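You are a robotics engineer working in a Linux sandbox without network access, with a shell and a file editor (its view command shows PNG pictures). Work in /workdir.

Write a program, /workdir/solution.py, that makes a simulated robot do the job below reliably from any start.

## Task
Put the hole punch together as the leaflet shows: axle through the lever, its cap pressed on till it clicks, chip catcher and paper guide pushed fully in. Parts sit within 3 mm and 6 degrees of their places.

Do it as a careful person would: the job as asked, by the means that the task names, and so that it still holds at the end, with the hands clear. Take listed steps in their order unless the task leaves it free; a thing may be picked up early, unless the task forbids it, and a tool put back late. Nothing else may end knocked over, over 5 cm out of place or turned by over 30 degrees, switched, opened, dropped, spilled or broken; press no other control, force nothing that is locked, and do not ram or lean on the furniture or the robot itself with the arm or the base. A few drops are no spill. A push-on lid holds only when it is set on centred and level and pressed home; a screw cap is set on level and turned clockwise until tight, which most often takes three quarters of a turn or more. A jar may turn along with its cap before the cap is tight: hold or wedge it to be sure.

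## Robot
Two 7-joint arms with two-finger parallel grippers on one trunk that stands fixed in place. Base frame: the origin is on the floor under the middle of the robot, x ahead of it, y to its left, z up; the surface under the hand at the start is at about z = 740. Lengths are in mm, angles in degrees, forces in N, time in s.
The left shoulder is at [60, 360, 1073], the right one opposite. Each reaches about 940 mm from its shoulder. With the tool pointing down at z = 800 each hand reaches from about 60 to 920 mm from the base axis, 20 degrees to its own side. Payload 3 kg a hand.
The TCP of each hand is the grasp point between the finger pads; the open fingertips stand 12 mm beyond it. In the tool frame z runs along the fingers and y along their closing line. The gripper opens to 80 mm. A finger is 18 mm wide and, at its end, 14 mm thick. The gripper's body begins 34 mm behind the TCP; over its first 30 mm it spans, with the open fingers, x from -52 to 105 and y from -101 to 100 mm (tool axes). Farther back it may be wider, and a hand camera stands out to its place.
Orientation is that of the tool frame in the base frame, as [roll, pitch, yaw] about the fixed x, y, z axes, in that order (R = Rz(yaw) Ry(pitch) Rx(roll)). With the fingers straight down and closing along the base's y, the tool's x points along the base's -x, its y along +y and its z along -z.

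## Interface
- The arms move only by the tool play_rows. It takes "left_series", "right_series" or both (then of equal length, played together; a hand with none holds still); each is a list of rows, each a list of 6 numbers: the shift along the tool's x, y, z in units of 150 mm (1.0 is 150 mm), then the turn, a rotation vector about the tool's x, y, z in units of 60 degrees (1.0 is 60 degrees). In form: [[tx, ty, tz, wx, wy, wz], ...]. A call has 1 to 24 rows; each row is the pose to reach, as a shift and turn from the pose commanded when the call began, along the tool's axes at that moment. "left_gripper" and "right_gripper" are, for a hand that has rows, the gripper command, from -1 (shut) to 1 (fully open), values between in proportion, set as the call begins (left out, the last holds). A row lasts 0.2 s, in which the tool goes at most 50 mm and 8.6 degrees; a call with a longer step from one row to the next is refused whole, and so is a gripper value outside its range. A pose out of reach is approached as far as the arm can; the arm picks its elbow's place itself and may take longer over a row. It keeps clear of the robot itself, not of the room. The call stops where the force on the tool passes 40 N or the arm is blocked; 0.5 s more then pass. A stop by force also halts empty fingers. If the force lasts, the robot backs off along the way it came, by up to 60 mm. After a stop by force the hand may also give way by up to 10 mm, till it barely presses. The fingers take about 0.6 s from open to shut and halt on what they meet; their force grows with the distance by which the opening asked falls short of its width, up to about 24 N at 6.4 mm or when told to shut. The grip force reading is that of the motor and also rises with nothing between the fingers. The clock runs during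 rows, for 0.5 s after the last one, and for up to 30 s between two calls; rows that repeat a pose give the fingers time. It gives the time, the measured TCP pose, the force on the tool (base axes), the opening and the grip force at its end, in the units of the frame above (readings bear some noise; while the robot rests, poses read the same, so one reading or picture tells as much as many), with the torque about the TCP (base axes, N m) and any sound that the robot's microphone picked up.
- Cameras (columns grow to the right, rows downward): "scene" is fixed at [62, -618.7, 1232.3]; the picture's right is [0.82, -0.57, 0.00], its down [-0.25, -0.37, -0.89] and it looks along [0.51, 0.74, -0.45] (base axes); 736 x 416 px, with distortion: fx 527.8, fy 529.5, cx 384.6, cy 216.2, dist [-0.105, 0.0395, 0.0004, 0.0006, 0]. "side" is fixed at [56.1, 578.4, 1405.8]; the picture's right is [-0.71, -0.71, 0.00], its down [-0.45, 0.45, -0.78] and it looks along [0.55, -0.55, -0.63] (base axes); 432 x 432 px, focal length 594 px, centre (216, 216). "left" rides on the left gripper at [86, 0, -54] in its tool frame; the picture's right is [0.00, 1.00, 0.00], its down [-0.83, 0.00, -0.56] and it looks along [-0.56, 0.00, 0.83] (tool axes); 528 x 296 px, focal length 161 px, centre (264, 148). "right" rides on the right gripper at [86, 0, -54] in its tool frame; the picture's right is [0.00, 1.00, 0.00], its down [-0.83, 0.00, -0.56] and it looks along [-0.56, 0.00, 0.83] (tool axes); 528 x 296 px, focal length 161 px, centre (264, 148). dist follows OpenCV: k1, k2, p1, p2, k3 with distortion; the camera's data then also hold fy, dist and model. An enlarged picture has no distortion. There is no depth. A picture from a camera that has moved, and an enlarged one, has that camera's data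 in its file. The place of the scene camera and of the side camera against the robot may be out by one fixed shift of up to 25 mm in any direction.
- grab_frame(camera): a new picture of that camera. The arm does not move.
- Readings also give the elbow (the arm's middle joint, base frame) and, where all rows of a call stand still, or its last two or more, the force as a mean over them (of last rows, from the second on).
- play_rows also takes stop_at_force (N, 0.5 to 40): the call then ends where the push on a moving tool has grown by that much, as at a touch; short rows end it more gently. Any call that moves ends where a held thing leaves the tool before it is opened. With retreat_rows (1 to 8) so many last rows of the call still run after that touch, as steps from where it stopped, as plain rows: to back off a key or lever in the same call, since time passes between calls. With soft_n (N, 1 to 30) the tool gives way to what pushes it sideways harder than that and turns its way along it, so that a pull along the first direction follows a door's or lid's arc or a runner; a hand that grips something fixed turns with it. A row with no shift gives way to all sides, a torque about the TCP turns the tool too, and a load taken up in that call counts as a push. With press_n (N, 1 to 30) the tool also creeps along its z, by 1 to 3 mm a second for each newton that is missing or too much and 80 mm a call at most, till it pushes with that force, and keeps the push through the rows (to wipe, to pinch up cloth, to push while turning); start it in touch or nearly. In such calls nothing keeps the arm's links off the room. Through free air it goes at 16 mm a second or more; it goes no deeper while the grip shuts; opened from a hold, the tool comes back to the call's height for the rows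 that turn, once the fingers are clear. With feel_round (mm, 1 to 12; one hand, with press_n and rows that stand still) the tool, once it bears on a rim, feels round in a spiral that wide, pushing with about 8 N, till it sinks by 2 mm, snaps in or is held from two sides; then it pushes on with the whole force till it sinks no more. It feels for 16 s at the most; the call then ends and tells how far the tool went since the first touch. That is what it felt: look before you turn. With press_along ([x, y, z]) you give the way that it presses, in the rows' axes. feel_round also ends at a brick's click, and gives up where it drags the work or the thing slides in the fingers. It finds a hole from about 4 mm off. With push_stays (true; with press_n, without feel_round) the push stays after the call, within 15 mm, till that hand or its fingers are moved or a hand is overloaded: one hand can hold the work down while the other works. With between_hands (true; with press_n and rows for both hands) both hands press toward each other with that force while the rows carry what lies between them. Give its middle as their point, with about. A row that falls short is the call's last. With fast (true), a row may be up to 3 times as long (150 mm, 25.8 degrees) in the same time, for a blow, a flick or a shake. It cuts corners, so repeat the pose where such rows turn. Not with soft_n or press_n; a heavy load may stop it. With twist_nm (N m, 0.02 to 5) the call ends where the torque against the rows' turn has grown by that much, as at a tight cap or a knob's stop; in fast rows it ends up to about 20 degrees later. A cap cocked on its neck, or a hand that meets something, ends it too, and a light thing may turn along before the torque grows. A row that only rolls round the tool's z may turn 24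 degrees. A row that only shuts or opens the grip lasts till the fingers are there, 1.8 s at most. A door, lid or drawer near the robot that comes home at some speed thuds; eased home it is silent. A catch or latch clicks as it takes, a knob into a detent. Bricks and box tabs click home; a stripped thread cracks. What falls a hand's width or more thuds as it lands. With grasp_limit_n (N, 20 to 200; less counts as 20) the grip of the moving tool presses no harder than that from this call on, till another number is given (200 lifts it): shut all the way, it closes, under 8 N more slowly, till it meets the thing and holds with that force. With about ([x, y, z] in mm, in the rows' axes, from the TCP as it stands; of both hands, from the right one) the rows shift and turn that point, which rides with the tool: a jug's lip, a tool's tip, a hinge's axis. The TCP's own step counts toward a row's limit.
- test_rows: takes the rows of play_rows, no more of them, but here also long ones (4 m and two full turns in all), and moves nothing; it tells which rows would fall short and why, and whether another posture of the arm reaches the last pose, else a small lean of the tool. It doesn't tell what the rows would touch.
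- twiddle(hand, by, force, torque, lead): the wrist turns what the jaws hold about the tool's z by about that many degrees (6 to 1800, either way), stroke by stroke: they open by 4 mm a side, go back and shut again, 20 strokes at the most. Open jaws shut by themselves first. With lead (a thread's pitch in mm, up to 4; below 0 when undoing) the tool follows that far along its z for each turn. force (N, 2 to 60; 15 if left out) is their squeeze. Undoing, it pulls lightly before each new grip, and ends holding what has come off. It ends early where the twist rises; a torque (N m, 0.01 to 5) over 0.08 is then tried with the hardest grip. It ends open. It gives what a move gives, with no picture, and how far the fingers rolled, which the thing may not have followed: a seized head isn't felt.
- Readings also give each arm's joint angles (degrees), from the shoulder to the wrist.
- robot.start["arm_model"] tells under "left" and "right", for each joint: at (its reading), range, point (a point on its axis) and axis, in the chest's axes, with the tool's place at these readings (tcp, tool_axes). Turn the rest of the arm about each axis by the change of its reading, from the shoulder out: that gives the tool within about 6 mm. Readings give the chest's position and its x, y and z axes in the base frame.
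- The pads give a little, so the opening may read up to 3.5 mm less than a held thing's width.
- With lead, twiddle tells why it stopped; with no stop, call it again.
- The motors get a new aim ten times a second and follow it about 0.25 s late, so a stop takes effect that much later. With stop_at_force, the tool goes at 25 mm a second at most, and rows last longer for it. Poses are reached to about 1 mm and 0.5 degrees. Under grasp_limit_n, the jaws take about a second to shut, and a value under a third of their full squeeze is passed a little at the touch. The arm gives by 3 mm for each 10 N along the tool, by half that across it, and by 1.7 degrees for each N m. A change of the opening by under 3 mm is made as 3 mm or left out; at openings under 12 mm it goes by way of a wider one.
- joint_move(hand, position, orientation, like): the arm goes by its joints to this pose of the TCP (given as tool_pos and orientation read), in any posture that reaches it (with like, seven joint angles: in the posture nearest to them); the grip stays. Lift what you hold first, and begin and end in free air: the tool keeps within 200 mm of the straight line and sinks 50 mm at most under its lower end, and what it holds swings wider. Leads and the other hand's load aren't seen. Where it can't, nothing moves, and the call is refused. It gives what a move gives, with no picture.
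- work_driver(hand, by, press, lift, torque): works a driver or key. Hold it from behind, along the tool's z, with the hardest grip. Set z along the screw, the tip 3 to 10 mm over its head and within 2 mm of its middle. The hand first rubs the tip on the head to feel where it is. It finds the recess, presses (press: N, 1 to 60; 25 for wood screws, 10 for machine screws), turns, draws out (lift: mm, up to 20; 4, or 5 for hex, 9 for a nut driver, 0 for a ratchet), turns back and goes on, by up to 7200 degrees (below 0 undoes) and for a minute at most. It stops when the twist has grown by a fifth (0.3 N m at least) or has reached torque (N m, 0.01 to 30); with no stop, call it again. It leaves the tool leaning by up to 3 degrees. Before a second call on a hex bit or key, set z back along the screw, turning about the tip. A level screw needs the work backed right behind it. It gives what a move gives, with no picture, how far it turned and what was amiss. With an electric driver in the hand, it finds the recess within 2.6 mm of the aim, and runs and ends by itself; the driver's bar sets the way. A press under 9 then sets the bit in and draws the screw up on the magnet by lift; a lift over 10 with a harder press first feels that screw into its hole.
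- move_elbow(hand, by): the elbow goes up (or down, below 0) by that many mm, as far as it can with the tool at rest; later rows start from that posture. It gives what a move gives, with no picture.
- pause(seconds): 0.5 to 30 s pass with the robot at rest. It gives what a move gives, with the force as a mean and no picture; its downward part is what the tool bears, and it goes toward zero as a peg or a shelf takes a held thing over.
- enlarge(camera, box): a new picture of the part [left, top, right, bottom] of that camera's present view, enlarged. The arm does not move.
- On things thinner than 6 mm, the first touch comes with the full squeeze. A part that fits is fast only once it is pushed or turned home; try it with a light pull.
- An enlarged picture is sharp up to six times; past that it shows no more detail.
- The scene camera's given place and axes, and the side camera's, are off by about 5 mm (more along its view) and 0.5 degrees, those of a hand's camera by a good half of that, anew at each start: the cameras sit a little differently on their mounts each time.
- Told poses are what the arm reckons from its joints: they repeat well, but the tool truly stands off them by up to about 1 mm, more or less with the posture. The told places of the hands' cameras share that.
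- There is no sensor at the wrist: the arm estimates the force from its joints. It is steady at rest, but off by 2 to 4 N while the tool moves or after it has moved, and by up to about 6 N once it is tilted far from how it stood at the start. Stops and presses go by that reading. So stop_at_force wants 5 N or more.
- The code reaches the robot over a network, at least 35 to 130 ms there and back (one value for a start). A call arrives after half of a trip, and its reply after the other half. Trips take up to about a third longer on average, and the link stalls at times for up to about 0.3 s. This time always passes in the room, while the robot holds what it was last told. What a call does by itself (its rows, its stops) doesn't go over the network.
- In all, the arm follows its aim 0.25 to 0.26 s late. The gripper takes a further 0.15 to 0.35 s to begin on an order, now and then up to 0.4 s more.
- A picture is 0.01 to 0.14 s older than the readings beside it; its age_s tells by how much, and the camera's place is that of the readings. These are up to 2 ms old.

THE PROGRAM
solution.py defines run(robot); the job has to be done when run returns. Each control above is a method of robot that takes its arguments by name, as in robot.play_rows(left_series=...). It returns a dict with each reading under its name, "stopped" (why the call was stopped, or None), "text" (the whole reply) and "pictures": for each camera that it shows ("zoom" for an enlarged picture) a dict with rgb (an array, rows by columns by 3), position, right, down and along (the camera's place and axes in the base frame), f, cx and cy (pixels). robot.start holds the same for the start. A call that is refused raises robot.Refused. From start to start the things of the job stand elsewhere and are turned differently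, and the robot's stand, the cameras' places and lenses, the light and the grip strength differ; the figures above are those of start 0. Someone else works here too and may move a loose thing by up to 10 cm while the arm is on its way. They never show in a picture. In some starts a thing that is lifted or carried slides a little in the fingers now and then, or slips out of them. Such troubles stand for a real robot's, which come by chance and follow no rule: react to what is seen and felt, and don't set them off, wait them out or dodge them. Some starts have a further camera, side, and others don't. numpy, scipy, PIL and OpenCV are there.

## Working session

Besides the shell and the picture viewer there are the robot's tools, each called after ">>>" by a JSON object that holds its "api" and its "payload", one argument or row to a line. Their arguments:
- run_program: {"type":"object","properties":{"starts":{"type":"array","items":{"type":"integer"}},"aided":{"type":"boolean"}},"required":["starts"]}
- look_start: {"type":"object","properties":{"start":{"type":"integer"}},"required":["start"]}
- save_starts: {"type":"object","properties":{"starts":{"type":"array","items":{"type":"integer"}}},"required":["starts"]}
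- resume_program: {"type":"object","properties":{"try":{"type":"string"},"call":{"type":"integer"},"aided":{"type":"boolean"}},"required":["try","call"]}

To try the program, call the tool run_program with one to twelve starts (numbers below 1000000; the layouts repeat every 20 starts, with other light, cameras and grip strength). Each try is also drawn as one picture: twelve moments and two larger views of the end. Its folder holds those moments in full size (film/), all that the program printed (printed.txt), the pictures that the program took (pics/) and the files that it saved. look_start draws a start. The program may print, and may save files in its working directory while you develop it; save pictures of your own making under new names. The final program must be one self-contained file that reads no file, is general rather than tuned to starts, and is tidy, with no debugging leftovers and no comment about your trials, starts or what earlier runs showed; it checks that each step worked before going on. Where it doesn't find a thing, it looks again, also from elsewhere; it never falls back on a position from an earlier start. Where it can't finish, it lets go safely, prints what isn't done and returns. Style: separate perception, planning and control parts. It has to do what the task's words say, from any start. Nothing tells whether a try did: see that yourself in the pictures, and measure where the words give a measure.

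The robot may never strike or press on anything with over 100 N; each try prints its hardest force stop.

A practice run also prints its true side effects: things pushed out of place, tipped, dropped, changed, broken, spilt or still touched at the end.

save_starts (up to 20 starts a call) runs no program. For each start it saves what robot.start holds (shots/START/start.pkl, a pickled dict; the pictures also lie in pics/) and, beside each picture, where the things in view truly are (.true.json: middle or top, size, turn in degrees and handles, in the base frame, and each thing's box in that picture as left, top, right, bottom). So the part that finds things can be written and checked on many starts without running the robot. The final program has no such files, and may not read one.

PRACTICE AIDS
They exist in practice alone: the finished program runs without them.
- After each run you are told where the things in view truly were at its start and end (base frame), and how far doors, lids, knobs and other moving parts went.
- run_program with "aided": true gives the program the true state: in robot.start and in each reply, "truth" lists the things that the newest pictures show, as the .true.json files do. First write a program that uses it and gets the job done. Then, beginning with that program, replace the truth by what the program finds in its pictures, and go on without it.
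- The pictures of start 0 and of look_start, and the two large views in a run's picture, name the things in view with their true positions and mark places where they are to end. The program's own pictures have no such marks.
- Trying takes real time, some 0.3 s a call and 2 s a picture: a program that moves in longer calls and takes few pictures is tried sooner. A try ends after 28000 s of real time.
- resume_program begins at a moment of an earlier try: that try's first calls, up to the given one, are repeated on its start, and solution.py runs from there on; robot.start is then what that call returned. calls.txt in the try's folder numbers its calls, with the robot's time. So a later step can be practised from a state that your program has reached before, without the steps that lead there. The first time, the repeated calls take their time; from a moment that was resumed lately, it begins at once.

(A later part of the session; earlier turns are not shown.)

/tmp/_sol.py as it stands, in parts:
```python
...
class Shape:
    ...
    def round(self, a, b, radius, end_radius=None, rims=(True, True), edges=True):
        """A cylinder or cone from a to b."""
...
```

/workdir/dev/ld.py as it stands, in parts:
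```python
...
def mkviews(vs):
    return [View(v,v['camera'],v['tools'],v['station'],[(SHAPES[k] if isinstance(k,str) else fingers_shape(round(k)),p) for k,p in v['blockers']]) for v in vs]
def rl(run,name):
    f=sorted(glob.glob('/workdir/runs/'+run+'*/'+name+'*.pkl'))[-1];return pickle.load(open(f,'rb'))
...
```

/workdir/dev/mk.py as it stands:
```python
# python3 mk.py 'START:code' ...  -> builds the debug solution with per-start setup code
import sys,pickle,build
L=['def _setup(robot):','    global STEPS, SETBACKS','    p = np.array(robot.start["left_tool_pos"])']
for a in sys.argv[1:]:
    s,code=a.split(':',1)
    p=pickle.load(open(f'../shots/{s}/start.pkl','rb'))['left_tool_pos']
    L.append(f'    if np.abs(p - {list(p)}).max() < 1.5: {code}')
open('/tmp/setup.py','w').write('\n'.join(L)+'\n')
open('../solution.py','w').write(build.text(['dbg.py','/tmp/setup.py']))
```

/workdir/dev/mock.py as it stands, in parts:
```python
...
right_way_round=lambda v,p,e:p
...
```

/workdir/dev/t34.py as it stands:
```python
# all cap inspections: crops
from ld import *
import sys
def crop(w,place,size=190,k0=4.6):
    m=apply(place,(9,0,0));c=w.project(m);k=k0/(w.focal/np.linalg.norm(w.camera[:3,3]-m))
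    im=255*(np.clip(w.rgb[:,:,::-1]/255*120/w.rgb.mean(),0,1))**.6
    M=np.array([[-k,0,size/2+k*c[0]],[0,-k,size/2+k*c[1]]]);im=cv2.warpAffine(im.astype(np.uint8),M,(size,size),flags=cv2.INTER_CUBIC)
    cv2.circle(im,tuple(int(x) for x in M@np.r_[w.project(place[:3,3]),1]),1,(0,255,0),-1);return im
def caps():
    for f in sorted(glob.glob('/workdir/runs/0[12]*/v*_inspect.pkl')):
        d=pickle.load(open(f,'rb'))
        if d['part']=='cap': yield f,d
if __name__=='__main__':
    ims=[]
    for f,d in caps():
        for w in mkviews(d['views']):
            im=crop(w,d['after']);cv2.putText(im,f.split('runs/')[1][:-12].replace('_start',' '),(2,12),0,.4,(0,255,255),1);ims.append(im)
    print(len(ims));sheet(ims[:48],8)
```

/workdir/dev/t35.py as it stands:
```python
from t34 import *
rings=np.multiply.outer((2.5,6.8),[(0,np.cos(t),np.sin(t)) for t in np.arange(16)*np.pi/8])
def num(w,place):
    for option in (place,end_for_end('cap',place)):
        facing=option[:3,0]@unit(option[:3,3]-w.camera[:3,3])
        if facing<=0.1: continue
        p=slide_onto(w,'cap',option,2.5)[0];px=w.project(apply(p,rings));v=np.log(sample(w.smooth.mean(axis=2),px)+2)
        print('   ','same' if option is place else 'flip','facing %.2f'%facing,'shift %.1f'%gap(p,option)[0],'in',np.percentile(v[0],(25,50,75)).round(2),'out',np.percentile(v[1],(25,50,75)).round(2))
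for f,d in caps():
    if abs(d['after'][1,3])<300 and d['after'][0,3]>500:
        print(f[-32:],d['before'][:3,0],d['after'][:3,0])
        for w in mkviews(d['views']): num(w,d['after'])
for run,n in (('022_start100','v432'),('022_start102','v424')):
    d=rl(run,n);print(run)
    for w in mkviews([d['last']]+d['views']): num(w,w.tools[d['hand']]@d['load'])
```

```bash
cd /workdir/dev && export OMP_NUM_THREADS=1 OPENBLAS_NUM_THREADS=1; (python3 mock.py 22 60 150 2>&1 | tail -22 | cut -c1-130 > /tmp/a.txt) & (python3 t35.py >/dev/null; python3 - <<'EOF'
from t34 import *
for f,d in caps():
    if abs(d['after'][1,3])<300 and d['after'][0,3]>500: print(f[-32:],d['before'][:3,0].round(),right_way_round(mkviews(d['views']),d['after'],d['before'])[:3,0].round())
for run,n in (('022_start100','v432'),('022_start102','v424')):
    d=rl(run,n);w=mkviews([d['last']]);p=w[0].tools[d['hand']]@d['load'];print(run,right_way_round(w,p,p) is p)
EOF
); wait; cat /tmp/a.txt; python3 mk.py
```

```text
uns/017_start17/v426_inspect.pkl [-1.  0. -0.] [-0.  1. -0.]
uns/018_start17/v347_inspect.pkl [-1.  0. -0.] [0. 1. 0.]
ns/022_start100/v412_inspect.pkl [-0. -1.  0.] [ 0. -1. -0.]
ns/022_start100/v518_inspect.pkl [-0. -1. -0.] [-0. -1. -0.]
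ns/022_start100/v721_inspect.pkl [0. 1. 0.] [-0. -1. -0.]
ns/022_start100/v925_inspect.pkl [-0. -1. -0.] [-0. -1.  0.]
ns/022_start102/v402_inspect.pkl [-1.  0. -0.] [0. 1. 0.]
ns/022_start102/v526_inspect.pkl [-1.  0.  0.] [ 0.  1. -0.]
ns/022_start102/v564_inspect.pkl [0. 1. 0.] [0. 1. 0.]
ns/022_start102/v601_inspect.pkl [0. 1. 0.] [ 0.  1. -0.]
022_start100 False
022_start102 True
Setback: a move was stopped: mock.
[0|0] cwd /tmp/mock22 [452.3, 252.1, 1094.0]
[9|7] plan spring right 0.6 [590 132 766] lean11@18 yaw18 -> [645  76 811] lean11@-0 yaw-0 g[18.  0.  0.] short 0
[47|17] plan spring left 0.7 [670 135 766] lean11@-90 yaw90 -> [641  -4 811] lean11@-0 yaw180 g[18.  0.  5.] short 0
[87|22] SETBACK a move was stopped: mock
[108|28] plan pin right 2.9 [442  43 756] lean50@-28 yaw152 -> [639  80 821] lean45@-36 yaw-36 g[47.1  0.   8. ] short 0
[153|34] plan pin left 2.5 [426 -38 756] lean40@58 yaw-122 -> [639  -9 819] lean45@36 yaw36 g[45.1  0.   8. ] short 0
[198|39] plan lever left 0.5 [659 239 772] lean1@24 yaw-90 -> [621  36 839] lean0@0 yaw0 g[66.22  0.   11.6 ] short 0
[223|40]   NOT IN
[272|45] plan axle right 2.4 [ 706 -216  773] lean22@90 yaw-90 -> [688 -43 833] lean22@90 yaw-90 g[150.2   0.    6. ] short 0
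[303|47]   touch left [687 112 830] lean40@-90 yaw-90 [0. 0. 0.] q[  -5   42   23  103   43   36 -113] d[ 7 -6  3] gap 174
[319|50] plan cap left 0.9 [ 583 -218  764] lean1@180 yaw180 -> [687 110 829] lean0@-90 yaw-90 g[12.4  0.   2. ] short 0
[341|52]   touch right [688 -54 833] lean30@90 yaw90 [0. 0. 0.] q[  4  43  20  99  28  33 -94] d[ 5 -5  3] gap 104
[356|54]   touch right [688 -53 835] lean20@90 yaw-90 [0. 0. 0.] q[16 41  8 97 22 36 95] d[0 0 0] gap 432
[359|55]   touch left [687 132 832] lean30@-90 yaw-90 [0. 0. 0.] q[  -1   39   19  104   32   35 -103] d[ 5 -4  3] gap 71
[377|58] plan catcher right 1.7 [ 456 -195  764] lean4@165 yaw81 -> [646 -78 768] lean0@90 yaw90 g[123.   0.  16.] short 45
[407|60]   touch left [636 112 764] lean50@-90 yaw90 [0. 0. 0.] q[ -8  47  25 108  62  36  44] d[ 8 -6  2] gap 152
[423|62]   touch left [636 112 764] lean50@-90 yaw90 [0. 0. 0.] q[ -7  47  24 108  63  36  44] d[ 8 -6  2] gap 522
[427|63]   touch right [ 646 -104  770] lean40@90 yaw-90 [0. 0. 0.] q[ -4  45  24 108  50  29  58] d[ 9 -8  4] gap 126
[445|66] plan guide left 2.3 [445 336 771] lean1@74 yaw-28 -> [587 143 775] lean0@-90 yaw-90 g[137.4   0.   23. ] short 0
[476|68]   touch right [586 -41 766] lean40@90 yaw-90 [0. 0. 0.] q[ -1  44  30 115  58  20  55] d[10 -9  5] gap 145
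```

>>> {"api": "run_program", "payload": {
  "starts": [120,122,119,116]
}}

```text
start 120: the program ran to its end; ended at 1896 s after 1023 calls; force stops 0; side effects: none; picture: runs/023_start120/film.png
truly, at the start (base frame, mm): return spring middle [458.0, 116.0, 750.0], turned 160.0 degrees; punch pin middle [652.0, 136.0, 754.0], turned 15.0 degrees; return spring middle [654.0, -55.0, 758.0], turned 86.0 degrees; punch pin middle [536.0, -151.0, 754.0], turned 166.0 degrees; punch lever middle [660.0, 237.0, 771.0], turned -180.0 degrees; lever axle middle [704.0, -141.0, 766.0], turned -180.0 degrees; chip catcher middle [424.0, -195.0, 758.0], turned -166.0 degrees; paper guide middle [475.0, 296.0, 763.0], turned 10.0 degrees; axle cap middle [579.0, -219.0, 761.0], turned 146.0 degrees; teal t-shirt middle [562.0, 477.0, 784.0], its own corners (two of the hem, then the upper outer ends) [[570.0, 383.0, 743.0], [544.0, 487.0, 742.0], [691.0, 397.0, 752.0], [503.0, 408.0, 741.0]], the middle of its top edge [594.0, 587.0, 744.0], 12% lying open; punch frame middle [630.0, 35.0, 795.0], turned -90.0 degrees; punch kit board middle [600.0, 35.0, 754.0], turned -90.0 degrees
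truly, at the end (base frame, mm): return spring middle [647.0, 86.0, 803.0], turned 147.0 degrees; punch pin middle [654.0, 6.0, 798.0], turned 110.0 degrees; return spring middle [653.0, 6.0, 803.0], turned 26.0 degrees; punch pin middle [647.0, 85.0, 799.0], turned 66.0 degrees; punch lever middle [628.0, 44.0, 837.0], turned -85.0 degrees; lever axle middle [367.0, 109.0, 747.0], turned -133.0 degrees; chip catcher middle [423.0, -195.0, 758.0], turned -166.0 degrees; paper guide middle [475.0, 296.0, 763.0], turned 10.0 degrees; axle cap middle [579.0, -219.0, 761.0], turned 146.0 degrees; teal t-shirt middle [562.0, 477.0, 784.0], its own corners (two of the hem, then the upper outer ends) [[570.0, 383.0, 743.0], [544.0, 487.0, 742.0], [691.0, 397.0, 752.0], [503.0, 408.0, 741.0]], the middle of its top edge [594.0, 587.0, 744.0], 12% lying open
Setback: the axle does not go in.
Setback: no axle is to be found.
Setback: no axle is to be found.
Setback: no axle is to be found.
Not done: axle, cap, catcher, guide

start 122: the program ran to its end; ended at 1198 s after 639 calls; force stops 0; side effects: none; picture: runs/023_start122/film.png
truly, at the start (base frame, mm): return spring middle [670.0, 130.0, 758.0], turned -89.0 degrees; punch pin middle [463.0, 33.0, 750.0], turned -117.0 degrees; return spring middle [590.0, 133.0, 758.0], turned 90.0 degrees; punch pin middle [435.0, -23.0, 746.0], turned -50.0 degrees; punch lever middle [660.0, 236.0, 771.0], turned -180.0 degrees; lever axle middle [704.0, -142.0, 766.0], turned -180.0 degrees; chip catcher middle [464.0, -140.0, 760.0], turned -100.0 degrees; paper guide middle [504.0, 306.0, 762.0], turned -28.0 degrees; axle cap middle [579.0, -219.0, 761.0], turned 146.0 degrees; teal t-shirt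 middle [562.0, 477.0, 784.0], its own corners (two of the hem, then the upper outer ends) [[570.0, 383.0, 743.0], [544.0, 487.0, 742.0], [691.0, 396.0, 752.0], [503.0, 408.0, 741.0]], the middle of its top edge [594.0, 587.0, 744.0], 12% lying open; punch frame middle [630.0, 35.0, 795.0], turned -90.0 degrees; punch kit board middle [600.0, 35.0, 754.0], turned -90.0 degrees
truly, at the end (base frame, mm): return spring middle [647.0, -2.0, 803.0], turned -2.0 degrees; punch pin middle [652.0, 77.0, 798.0], turned 52.0 degrees; return spring middle [652.0, 77.0, 803.0], turned 64.0 degrees; punch pin middle [647.0, -2.0, 798.0], turned 56.0 degrees; punch lever middle [627.0, 38.0, 837.0], turned -93.0 degrees; lever axle middle [690.0, 32.0, 826.0], turned 177.0 degrees; chip catcher middle [648.0, 26.0, 765.0], turned -93.0 degrees; paper guide middle [594.0, 83.0, 766.0], turned -93.0 degrees; axle cap middle [694.0, 106.0, 826.0], turned 177.0 degrees; teal t-shirt middle [562.0, 477.0, 784.0], its own corners (two of the hem, then the upper outer ends) [[570.0, 383.0, 743.0], [544.0, 487.0, 742.0], [691.0, 396.0, 752.0], [503.0, 408.0, 741.0]], the middle of its top edge [594.0, 587.0, 744.0], 12% lying open

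start 119: the program ran to its end; ended at 1177 s after 654 calls; force stops 1, the hardest at 40 N; side effects: none; picture: runs/023_start119/film.png
truly, at the start (base frame, mm): return spring middle [668.0, 183.0, 758.0], turned 9.0 degrees; punch pin middle [759.0, -223.0, 754.0], turned 20.0 degrees; return spring middle [559.0, 72.0, 750.0], turned 170.0 degrees; punch pin middle [718.0, -114.0, 754.0], turned 111.0 degrees; punch lever middle [760.0, 237.0, 771.0], turned -180.0 degrees; lever axle middle [804.0, -141.0, 766.0], turned -180.0 degrees; chip catcher middle [536.0, -272.0, 753.0], turned 148.0 degrees; paper guide middle [592.0, 251.0, 762.0], turned 162.0 degrees; axle cap middle [679.0, -219.0, 761.0], turned 146.0 degrees; punch frame middle [730.0, 35.0, 795.0], turned -90.0 degrees; punch kit board middle [700.0, 35.0, 754.0], turned -90.0 degrees; teal t-shirt middle [662.0, 477.0, 784.0], its own corners (two of the hem, then the upper outer ends) [[670.0, 383.0, 743.0], [644.0, 487.0, 742.0], [791.0, 397.0, 752.0], [603.0, 408.0, 741.0]], the middle of its top edge [694.0, 587.0, 744.0], 12% lying open
truly, at the end (base frame, mm): return spring middle [747.0, 67.0, 803.0], turned 160.0 degrees; punch pin middle [749.0, -13.0, 798.0], turned 61.0 degrees; return spring middle [749.0, -13.0, 803.0], turned 170.0 degrees; punch pin middle [748.0, 66.0, 798.0], turned 68.0 degrees; punch lever middle [726.0, 26.0, 837.0], turned -89.0 degrees; lever axle middle [790.0, 25.0, 826.0], turned -179.0 degrees; chip catcher middle [748.0, 15.0, 765.0], turned -89.0 degrees; paper guide middle [689.0, 67.0, 766.0], turned -89.0 degrees; axle cap middle [789.0, 99.0, 826.0], turned -179.0 degrees; teal t-shirt middle [662.0, 477.0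, 784.0], its own corners (two of the hem, then the upper outer ends) [[670.0, 383.0, 743.0], [644.0, 487.0, 742.0], [791.0, 397.0, 752.0], [603.0, 408.0, 741.0]], the middle of its top edge [694.0, 587.0, 744.0], 12% lying open
Setback: the spring is no longer there.

start 116: the program ran to its end; ended at 1395 s after 724 calls; force stops 0; side effects: none; picture: runs/023_start116/film.png
truly, at the start (base frame, mm): return spring middle [577.0, 119.0, 758.0], turned 161.0 degrees; punch pin middle [567.0, 159.0, 754.0], turned 93.0 degrees; return spring middle [615.0, 165.0, 758.0], turned -81.0 degrees; punch pin middle [661.0, -149.0, 754.0], turned 128.0 degrees; punch lever middle [718.0, 218.0, 771.0], turned -21.0 degrees; lever axle middle [754.0, -141.0, 766.0], turned -180.0 degrees; chip catcher middle [533.0, -277.0, 758.0], turned 146.0 degrees; paper guide middle [533.0, 299.0, 762.0], turned 103.0 degrees; axle cap middle [629.0, -219.0, 761.0], turned 146.0 degrees; teal t-shirt middle [612.0, 477.0, 784.0], its own corners (two of the hem, then the upper outer ends) [[620.0, 383.0, 743.0], [594.0, 487.0, 742.0], [741.0, 397.0, 752.0], [553.0, 408.0, 741.0]], the middle of its top edge [644.0, 587.0, 744.0], 12% lying open; punch frame middle [680.0, 35.0, 795.0], turned -90.0 degrees; punch kit board middle [650.0, 35.0, 754.0], turned -90.0 degrees
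truly, at the end (base frame, mm): return spring middle [695.0, -4.0, 803.0], turned -65.0 degrees; punch pin middle [695.0, -4.0, 798.0], turned 115.0 degrees; return spring middle [694.0, 76.0, 803.0], turned -112.0 degrees; punch pin middle [693.0, 76.0, 798.0], turned 68.0 degrees; punch lever middle [673.0, 36.0, 837.0], turned -89.0 degrees; lever axle middle [737.0, 34.0, 826.0], turned -179.0 degrees; chip catcher middle [695.0, 25.0, 765.0], turned -89.0 degrees; paper guide middle [636.0, 77.0, 766.0], turned -89.0 degrees; axle cap middle [735.0, 108.0, 826.0], turned -179.0 degrees; teal t-shirt middle [612.0, 477.0, 784.0], its own corners (two of the hem, then the upper outer ends) [[620.0, 383.0, 743.0], [594.0, 487.0, 742.0], [741.0, 397.0, 752.0], [553.0, 408.0, 741.0]], the middle of its top edge [644.0, 587.0, 744.0], 12% lying open
Setback: the catcher has slid in the fingers.
Setback: the catcher is no longer there.
```

```bash
cd /workdir; ls; ls dev; wc -l dev/src/*.py; cat dev/tf
```

```text
dev
dump.py
pics
runs
shots
solution.py
start0
base0.py
build.py
cam.py
cmp.py
dbg.py
dimfit.py
ed.py
goodsprings.pkl
ld.py
lib.py
mk.py
mkdata.py
mock.py
mont.py
p1.py
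p2.py
parts_dev.py
rs.py
scene22.pkl
scene23.pkl
scene25.pkl
scene26.pkl
scene32.pkl
scene34.pkl
scene35.pkl
scene36.pkl
scene37.pkl
scene38.pkl
show.py
src
src_bak1
src_bak2
src_bak3
src_bak4
src_bak5
src_bak6
survey.pkl
t1.py
t10.py
t11.py
t12.py
t13.py
t14.py
t15.py
t2.py
t20.py
t21.py
t22.py
t23.py
t24.py
t25.py
t26.py
t3.py
t30.py
t31.py
t32.py
t33.py
t34.py
t35.py
t36.py
t4.py
t5.py
t6.py
t7.py
t8.py
t9.py
tf
tr.py
   107 dev/src/00_geometry.py
   150 dev/src/10_shapes.py
   168 dev/src/12_parts.py
   371 dev/src/20_edges.py
    58 dev/src/21_camera.py
   123 dev/src/22_scene.py
   295 dev/src/24_search.py
    84 dev/src/30_kinematics.py
    83 dev/src/32_clearance.py
   247 dev/src/34_grasps.py
    94 dev/src/36_routes.py
   145 dev/src/40_arm.py
   172 dev/src/50_cell.py
   360 dev/src/60_job.py
  2457 total
#!/bin/bash
# tf RUN [from] [to] : filtered trace
grep -v "face\|slid\|share \|reach left\|'by': 300\|   angles\|  elbow\|mount" /workdir/runs/$1*/trace.txt | awk -F'[[|]' -v a=${2:-0} -v b=${3:-99999} '$2+0>=a && $2+0<=b || $2==""' | sed 's/  */ /g; s/\[ /[/g; s/ \]/]/g' | cut -c1-${W:-190}
```

```bash
cd /workdir/dev; cp -r src src_bak7; wc -c src/*.py; cat src/60_job.py
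```

```text
  3383 src/00_geometry.py
  8068 src/10_shapes.py
  6028 src/12_parts.py
 19756 src/20_edges.py
  2978 src/21_camera.py
  5588 src/22_scene.py
 16603 src/24_search.py
  5513 src/30_kinematics.py
  4891 src/32_clearance.py
 13342 src/34_grasps.py
  5794 src/36_routes.py
  6796 src/40_arm.py
  8307 src/50_cell.py
 17952 src/60_job.py
124999 total


# ======================================================================================================================
# The job
# ======================================================================================================================

STEPS = ("spring", "pin", "lever", "axle", "cap", "catcher", "guide")
IN_HAND, SLIP = np.array([2, 0.5, 2, 1.5, 5, 1.5]), np.array([6, 0, 6, 0, 12, 0])
ON_BOARD, SLIDING = (3, 3, 1.2, 0.15, 0.15, 1), (0.6, 0.6, 0.4, 0.05, 0.05, 0.3)
GIVE = 0.55
HOME = 1.8
SETBACKS = 14


class Assembly(Cell):
    """Picks the parts up and fits them. `frame` is the frame as the last close pictures showed it."""

    def __init__(self, robot):
        super().__init__(robot)
        self.frame = self.carried = self.last_sight = self.watcher = None
        self.last_seen = np.zeros(3)

    # ---- Taking and leaving

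    def pick(self, thing, plan):
        """Grips a part and lifts it, unless a last look shows it to lie the other way round."""
        arm, scene = plan.arm, self.scene
        self.park(arm.other)
        target = plan.origin @ plan.grasp
        up = unit(Z - target[:3, 1] * target[2, 1])
        arm.jaws(plan.width + SLACK + 1)
        self.travel(arm, shifted(target, 35 * up))
        view = self.picture(arm, cube(apply(thing.pose, thing.shape.corners), 6))
        body = Body(thing.shape, plan.origin, (1.5, 1.5, 0.05, 0.2, 0.2, 2))
        if body.outline(view).lengths.sum() > 30:
            body.search([view], (5, 5, 0, 0, 0, 0), np.ones(6), 1, 0.2)
            if body.share(refine([view], [body], (1.5, 1, 0.7), view.station)) < 0.12:
                raise Setback(f"the {thing.kind} is no longer there")
        thing.pose = right_way_round([view], body.pose, body.pose) if thing.kind == "cap" else body.pose
        if thing.pose is not body.pose:
            return
        target = body.pose @ plan.grasp
        arm.line(shifted(target, 20 * up))
        if arm.reach(target, 5, stop_at_force=8) and gap(arm.tool, target)[0] > 2.5:
            tips = fingers_shape(round(arm.opening)).skin(1.5)
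            scene.bumps = np.vstack([scene.bumps, apply(arm.tool, tips[tips[:, 2] > 11])])
            raise Setback(f"the fingers met something at the {thing.kind}")
        grip = inverse(shifted(target, (arm.tool - target)[:3, 3])) @ body.pose
        grip[1, 3] = inverse(plan.grasp)[1, 3]
        arm.jaws(0)
        if not plan.narrowest < arm.opening < plan.width + 2:
            arm.jaws(plan.width + SLACK)
            raise Setback(f"the {thing.kind} is not gripped")
        scene.things.remove(thing)
        scene.forgive()
        arm.load, self.carried = Body(thing.shape, grip, IN_HAND, arm.hand), (thing, plan)
        self.last_sight = self.picture(arm, cube(apply(arm.tool @ grip, thing.shape.corners), 15))
        if arm.shift(30 * Z, 8):
            raise Setback(f"the {thing.kind} did not come up")

    def let_go(self):
        thing, plan = self.carried
        arm = plan.arm
        thing.pose = arm.tool @ arm.load.pose
        self.scene.things.append(thing)
        self.carried = arm.load = arm.way_out = None
        arm.jaws(plan.width + SLACK - 2)
        arm.shift(40 * Z, 10)

    def put_down(self, target):
        arm = self.carried[1].arm
        self.travel(arm, shifted(target, 20 * Z))
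        arm.line(shifted(target, 0.3 * Z), 3, stop_at_force=6)
        self.let_go()

    # ---- Fitting

    def track_frame(self, views, trusted, again=False):
        """Fits the frame to close pictures, and returns them with their cameras corrected."""
        self.frame = Body(SHAPES["frame"], *((self.frame.pose, SLIDING) if again else (self.scene.frame, ON_BOARD)))
        self.frame.search(views, (14, 14, 0, 0, 0, 4.5), np.full(6, 1.5), 1.5, 0.5 if again else 0.05)
        views = refine(views if again else register(views, self.frame, trusted), [self.frame], (3, 2, 1.2), trusted)
        if self.frame.share(views) < 0.22:
            raise Setback("the frame is not where it was")
        before = [place for _, place in self.scene.solids()]
        self.scene.move_frame(self.frame.pose)
        for view in views:
            view.blockers = [item for item in view.blockers if not any(item[1] is old for old in before)] + self.scene.solids()
        return views

    def measure(self, arm, views, again=False):
        """Fits the frame and the part in the hand to pictures of both, of which the first is that hand's own.

        When it is done again, the other hand has not moved since, and its camera's pose is known from the last time.
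        """
        for view in views:
            if again and view.station is not arm.station:
                view.camera = self.watcher
        views = self.track_frame(views, arm.station, again)
        (thing, plan), load, expected, fits = self.carried, arm.load, arm.load.pose, []
        freedom = np.array([1, 1, 1, 1, 0.15 if thing.kind == "cap" else 1, 1])
        swing = 80 / max(np.linalg.norm(apply(expected, load.shape.corners), axis=1).max(), 20)
        slid = load.has_slid(self.last_sight, views[0])
        for slip in (0.02 if again else 0.4, 1, 2.5)[:2 + slid]:
            load.pose, load.spreads = expected, IN_HAND * freedom * min(slip, 1)
            load.search(views, SLIP * freedom * slip, (1.2, 1, 1.2, 1, swing, 1), 1.2, 0.05 / load.shape.trust ** 0.6)
            corrected = refine(views, [self.frame, load], (2, 1.5, 1, 0.7, 0.5), arm.station)
            borne_out, length = load.support(corrected)
            merit = borne_out / (1 + 0.1 * slip) - (slip >= 1) * (20 if again or not slid else 3)
            fits.append((merit, borne_out / length, load.pose, self.frame.pose, corrected[-1].camera))
        _, share, load.pose, self.frame.pose, self.watcher = max(fits, key=lambda fit: fit[0])
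        self.last_sight = views[0]
        if slid and share < 0.13 and not again:
            load.pose = expected
            raise Setback(f"the {thing.kind} is not in the hand as it should be")
        if slid and pad_insets(apply(load.pose, plan.contact)).max() < 1.5:
            raise Setback(f"the {thing.kind} is about to slip out of the fingers")

    def tool_on(self, place, like=None):
        """The tool pose that holds the carried part at a pose on the frame."""
        thing, plan = self.carried
        return tool_for(thing.kind, plan.arm.load.pose, self.frame.pose @ place, plan.arm.tool if like is None else like)

    def tool_at(self, distance, like=None):
        """The tool pose that holds the carried part at a distance from home."""
        return self.tool_on(self.carried[1].seat.before(distance), like)

    def line_up(self):
        """Takes the carried part through the stages of its seat with both cameras on it; tells whether it went in."""
        thing, plan = self.carried
        arm, helper, seat = plan.arm, plan.arm.other, plan.seat
        self.frame = Body(SHAPES["frame"], self.scene.frame, ON_BOARD)
        focus = apply(self.frame.pose, seat.mouth(helper.side))

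        def pictures(camera):
            held = apply(arm.tool @ arm.load.pose, thing.shape.corners)
            if thing.kind in ("spring", "pin"):
                zones = [np.vstack([held, cube(focus, 32)])]
            elif camera is arm:
                zones = [np.vstack([held, cube(focus, 50)])]
            else:
                zones = [np.vstack([held, cube([focus, apply(self.frame.pose, 30 * Z)], 45)]), cube(focus, 28)]
            return [self.picture(camera, zone) for zone in zones]

        self.travel(arm, self.tool_at(seat.stages[0], plan.goal @ plan.grasp))
        views = pictures(arm)
        subjects = [(self.frame.shape, self.frame.pose, 35), (thing.shape, arm.tool @ arm.load.pose, 65)]
        for _ in self.tour(helper, focus, subjects, 190, [views[0].camera[:3, 3]]):
            views += pictures(helper)
        self.measure(arm, views)
        last = self.tool_at(plan.short)
        if gap(arm.load.pose, inverse(plan.grasp))[1] > 8 and np.isinf(Terrain(self.scene).hand_costs(last, plan.width + 6)[0]):
            raise Setback(f"the {thing.kind} has slid in the fingers")
        arm.way_out = self.tool_at(seat.stages[0])
        for stage, nearer in zip(seat.stages, seat.stages[1:]):
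            arm.reach(self.tool_at(stage))
            for place in seat.path(stage, nearer):
                if arm.reach(self.tool_on(place), 4, stop_at_force=8) and gap(arm.tool, self.tool_at(nearer))[0] > 2:
                    return False
            self.measure(arm, pictures(arm) + pictures(helper), again=True)
            if seat.offsets(inverse(self.frame.pose) @ arm.tool @ arm.load.pose)[0] > nearer + 3:
                return False
        return True

    def insert(self):
        """Takes the carried part to its seat and lets it go there."""
        thing, plan = self.carried
        arm, seat = plan.arm, plan.seat
        if not any(self.line_up() for _ in range(3)):
            raise Setback(f"the {thing.kind} does not go in")
        if seat.brace:
            arm.reach(self.tool_at(seat.stages[-1]))
            self.brace(arm.other, seat, self.tool_at(plan.short))
            if plan.short:
                arm.line(self.tool_at(plan.short), 5, stop_at_force=15)
            else:
                thing.clicked = self.push(arm, self.tool_at(0), seat)
        self.let_go()
        thing.seat, thing.short = seat, max(seat.offsets(inverse(self.frame.pose) @ thing.pose)[0], 0)
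        self.scene.move_frame(self.frame.pose)

    def touch(self, arm, point, direction, opening, short, without=(), other_goal=None):
        """Brings the fingertips to a distance from where they would bear on an upright face, and returns that pose."""
        other = arm.other
        goals = np.array([other.tool, other.tool if other_goal is None else other_goal])
        other_balls = other.kinematics.balls(other.kinematics.solve(goals, other.angles)[0])
        target = plan_touch(arm, Terrain(self.scene, without), point, direction, opening, other_balls)
        if target is None:
            raise Setback("there is no room for the fingers")
        arm.withdraw()
        arm.jaws(opening)
        self.travel(arm, shifted(target, -(short + 10) * direction))
        arm.way_out = arm.tool
        arm.reach(shifted(target, -short * direction), 3, stop_at_force=8)
        return target

    def brace(self, arm, seat, other_goal=None):
        point, opening = seat.brace
        against = -self.frame.pose[:3, :3] @ seat.way
        self.touch(arm, apply(self.frame.pose, point), against, opening, 0.5, other_goal=other_goal)

    def push(self, arm, home, seat):
        """Pushes toward the tool pose at which a part is home, and on against the other hand; tells whether it clicked."""
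        way = self.frame.pose[:3, :3] @ seat.way
        arm.line(shifted(home, -6 * way), 8, stop_at_force=17)
        clicked, give = arm.clicked(), GIVE * seat.force * way
        return arm.press((home - arm.tool)[:3, 3] + give, -give, seat.force) or clicked

    def press_home(self, thing):
        """Pushes a part that sticks out of the frame with the fingertips, while the other hand holds against it."""
        seat = thing.seat
        arm = next(arm for arm in self.arms if arm.hand in seat.hands)
        end = apply(self.frame.pose @ seat.pose, GRIPS[thing.kind][0][0][:3, 3] * (0, 1, 1) + thing.shape.corners[:, 0].max() * X)
        self.park(arm)
        self.brace(arm.other, seat)
        home = self.touch(arm, end, self.frame.pose[:3, :3] @ seat.way, 0, max(thing.short, 0) + 3, [thing])
        thing.clicked = self.push(arm, home, seat) or thing.clicked
        thing.short = 0.0
        for hand in (arm, arm.other):
            hand.withdraw()

    def examine(self, thing, least_share=0.22, looks=2):
        """Looks whether a fitted part is on its seat and how far from home; if it is not, it counts as loose."""
        scene, seat, eyes = self.scene, thing.seat, []
        depths = np.arange(-1, 2) if thing.kind == "spring" else np.arange(-6, max(seat.stages[:3][-1], thing.short + 10))
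        for _ in range(looks):
            end = apply(thing.pose, GRIPS[thing.kind][0][0][:3, 3])
            arm = self.nearer_arm(end)
            mouth = apply(scene.frame, seat.mouth(arm.side))
            subjects = [(thing.shape, thing.pose, 50), (SHAPES["frame"], scene.frame, 50)]
            zone = np.vstack([cube(mouth, 40), cube(end, 25)])
            views = self.two_views(arm, (mouth + end) / 2, subjects, zone, 190, eyes)
            views = self.track_frame(views, views[0].station)
            body = Body(thing.shape, self.frame.pose @ seat.pose, (1, 1, 1, 1.5, 1.5, 1.5))
            body.choose(views, np.array([self.frame.pose @ seat.before(depth) for depth in depths]), 1.2,
                        np.exp(-0.2 * np.minimum(np.abs(depths - thing.short) / 5, 1)))
            thing.share = body.share(refine(views, [body], (2, 1.5, 1, 0.7), views[0].station))
            short, aside = seat.offsets(inverse(self.frame.pose) @ body.pose)
            if thing.share > least_share and aside < 3 and (seat.brace or thing.kind == "spring" or abs(short) < 2.8):
                thing.short = short if seat.brace else 0.0
                thing.pose = self.frame.pose @ seat.before(thing.short)
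                return
            eyes = [view.camera[:3, 3] for view in views]
        thing.seat, thing.pose = None, body.pose
        raise Setback(f"the {thing.kind} is not on its seat")

    def secure(self, thing):
        """Checks a fitted part, and presses it home if it is to be pushed and is not."""
        self.examine(thing)
        for presses in range(3):
            silent = thing.kind == "cap" and not thing.clicked and not presses
            if not thing.seat.brace or (thing.short < HOME and not silent):
                return
            self.press_home(thing)
            self.examine(thing)
        if thing.short >= HOME:
            raise Setback(f"the {thing.kind} does not go home")

    def fell_into_place(self, kind):
        """Looks whether a part that was lost sits on a free seat."""
        for seat in self.scene.free_seats(kind):
            thing = Thing(kind, self.scene.frame @ seat.pose)
            thing.seat = seat
            self.scene.things.append(thing)
            try:
                self.examine(thing, 0.3, 1)
            except Setback:
                self.scene.things.remove(thing)
            else:
                self.secure(thing)
                return True
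        return False

    def locate(self, kind):
        """A loose part of this kind, seen from close by, or None if it turns out to be on its seat."""
        thing = self.confirm(kind)
        if thing is None:
            self.survey()
            thing = self.confirm(kind)
        if thing is None and self.fell_into_place(kind):
            return None
        for spot in hiding_places(self.scene, self.last_seen):
            if thing is None:
                self.search_at(spot, kind)
                thing = self.confirm(kind)
        if thing is None:
            self.scene.forgive()
            raise Setback(f"no {kind} is to be found")
        return thing

    def fit(self, kind):
        """Takes a part one leg of its way: to its seat, or to a place where it can be gripped better."""
        thing = self.locate(kind)
        if thing is None:
            return
        self.last_seen = thing.middle
        plan = plan_transfer(self.scene, self.arms, thing, self.scene.free_seats(kind))
        if plan is None:
            self.scene.dismiss(thing)
            raise Setback(f"the {kind} cannot be gripped")
        self.pick(thing, plan)
        if self.carried and plan.seat:
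            self.insert()
            self.secure(thing)
        elif self.carried:
            self.put_down(plan_rest(self.scene, plan.arm, kind) if plan.goal is None else plan.goal @ plan.grasp)

    # ---- The whole job

    def clear_hands(self):
        """Puts down what is carried and takes both hands away."""
        if self.carried:
            thing, plan = self.carried
            if plan.arm.opening < plan.narrowest:
                self.carried = plan.arm.load = None
                self.last_seen = plan.arm.tool[:3, 3]
            plan.arm.withdraw()
            self.park(plan.arm.other)
            if self.carried:
                self.put_down(plan_rest(self.scene, plan.arm, thing.kind))
        for arm in sorted(self.arms, key=lambda arm: -arm.tool[2, 3]):
            self.park(arm)

    def missing(self):
        return [kind for kind in STEPS for _ in range(KIT[kind] - len(self.scene.fitted(kind)))]

    def work(self):
        """Takes stock, checks the parts that nothing holds in yet, and fits the rest."""
        if self.scene.board is not None:
            self.clear_hands()
        self.survey()
        step = STEPS.index((self.missing() or STEPS[-1:])[0])
        for kind in STEPS[max(step - 1, 0):step + 1]:
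            for thing in self.scene.fitted(kind):
                self.secure(thing)
        for _ in range(3 * len(self.missing())):
            if self.missing():
                self.fit(self.missing()[0])
        self.clear_hands()

    def give_up(self):
        """Lets go of everything as safely as can be, and tells what is left to do."""
        for _ in range(3 * (self.scene.board is not None)):
            with contextlib.suppress(Setback):
                self.clear_hands()
        short = [thing.kind for thing in self.scene.things if thing.seat and thing.seat.brace and thing.short >= HOME]
        print("Not done:", ", ".join(short + self.missing()) or "the last check")


def run(robot):
    assembly = Assembly(robot)
    for _ in range(SETBACKS):
        try:
            assembly.work()
        except Setback as setback:
            print(f"Setback: {setback}.")
        else:
            if not assembly.missing():
                return
    assembly.give_up()
```

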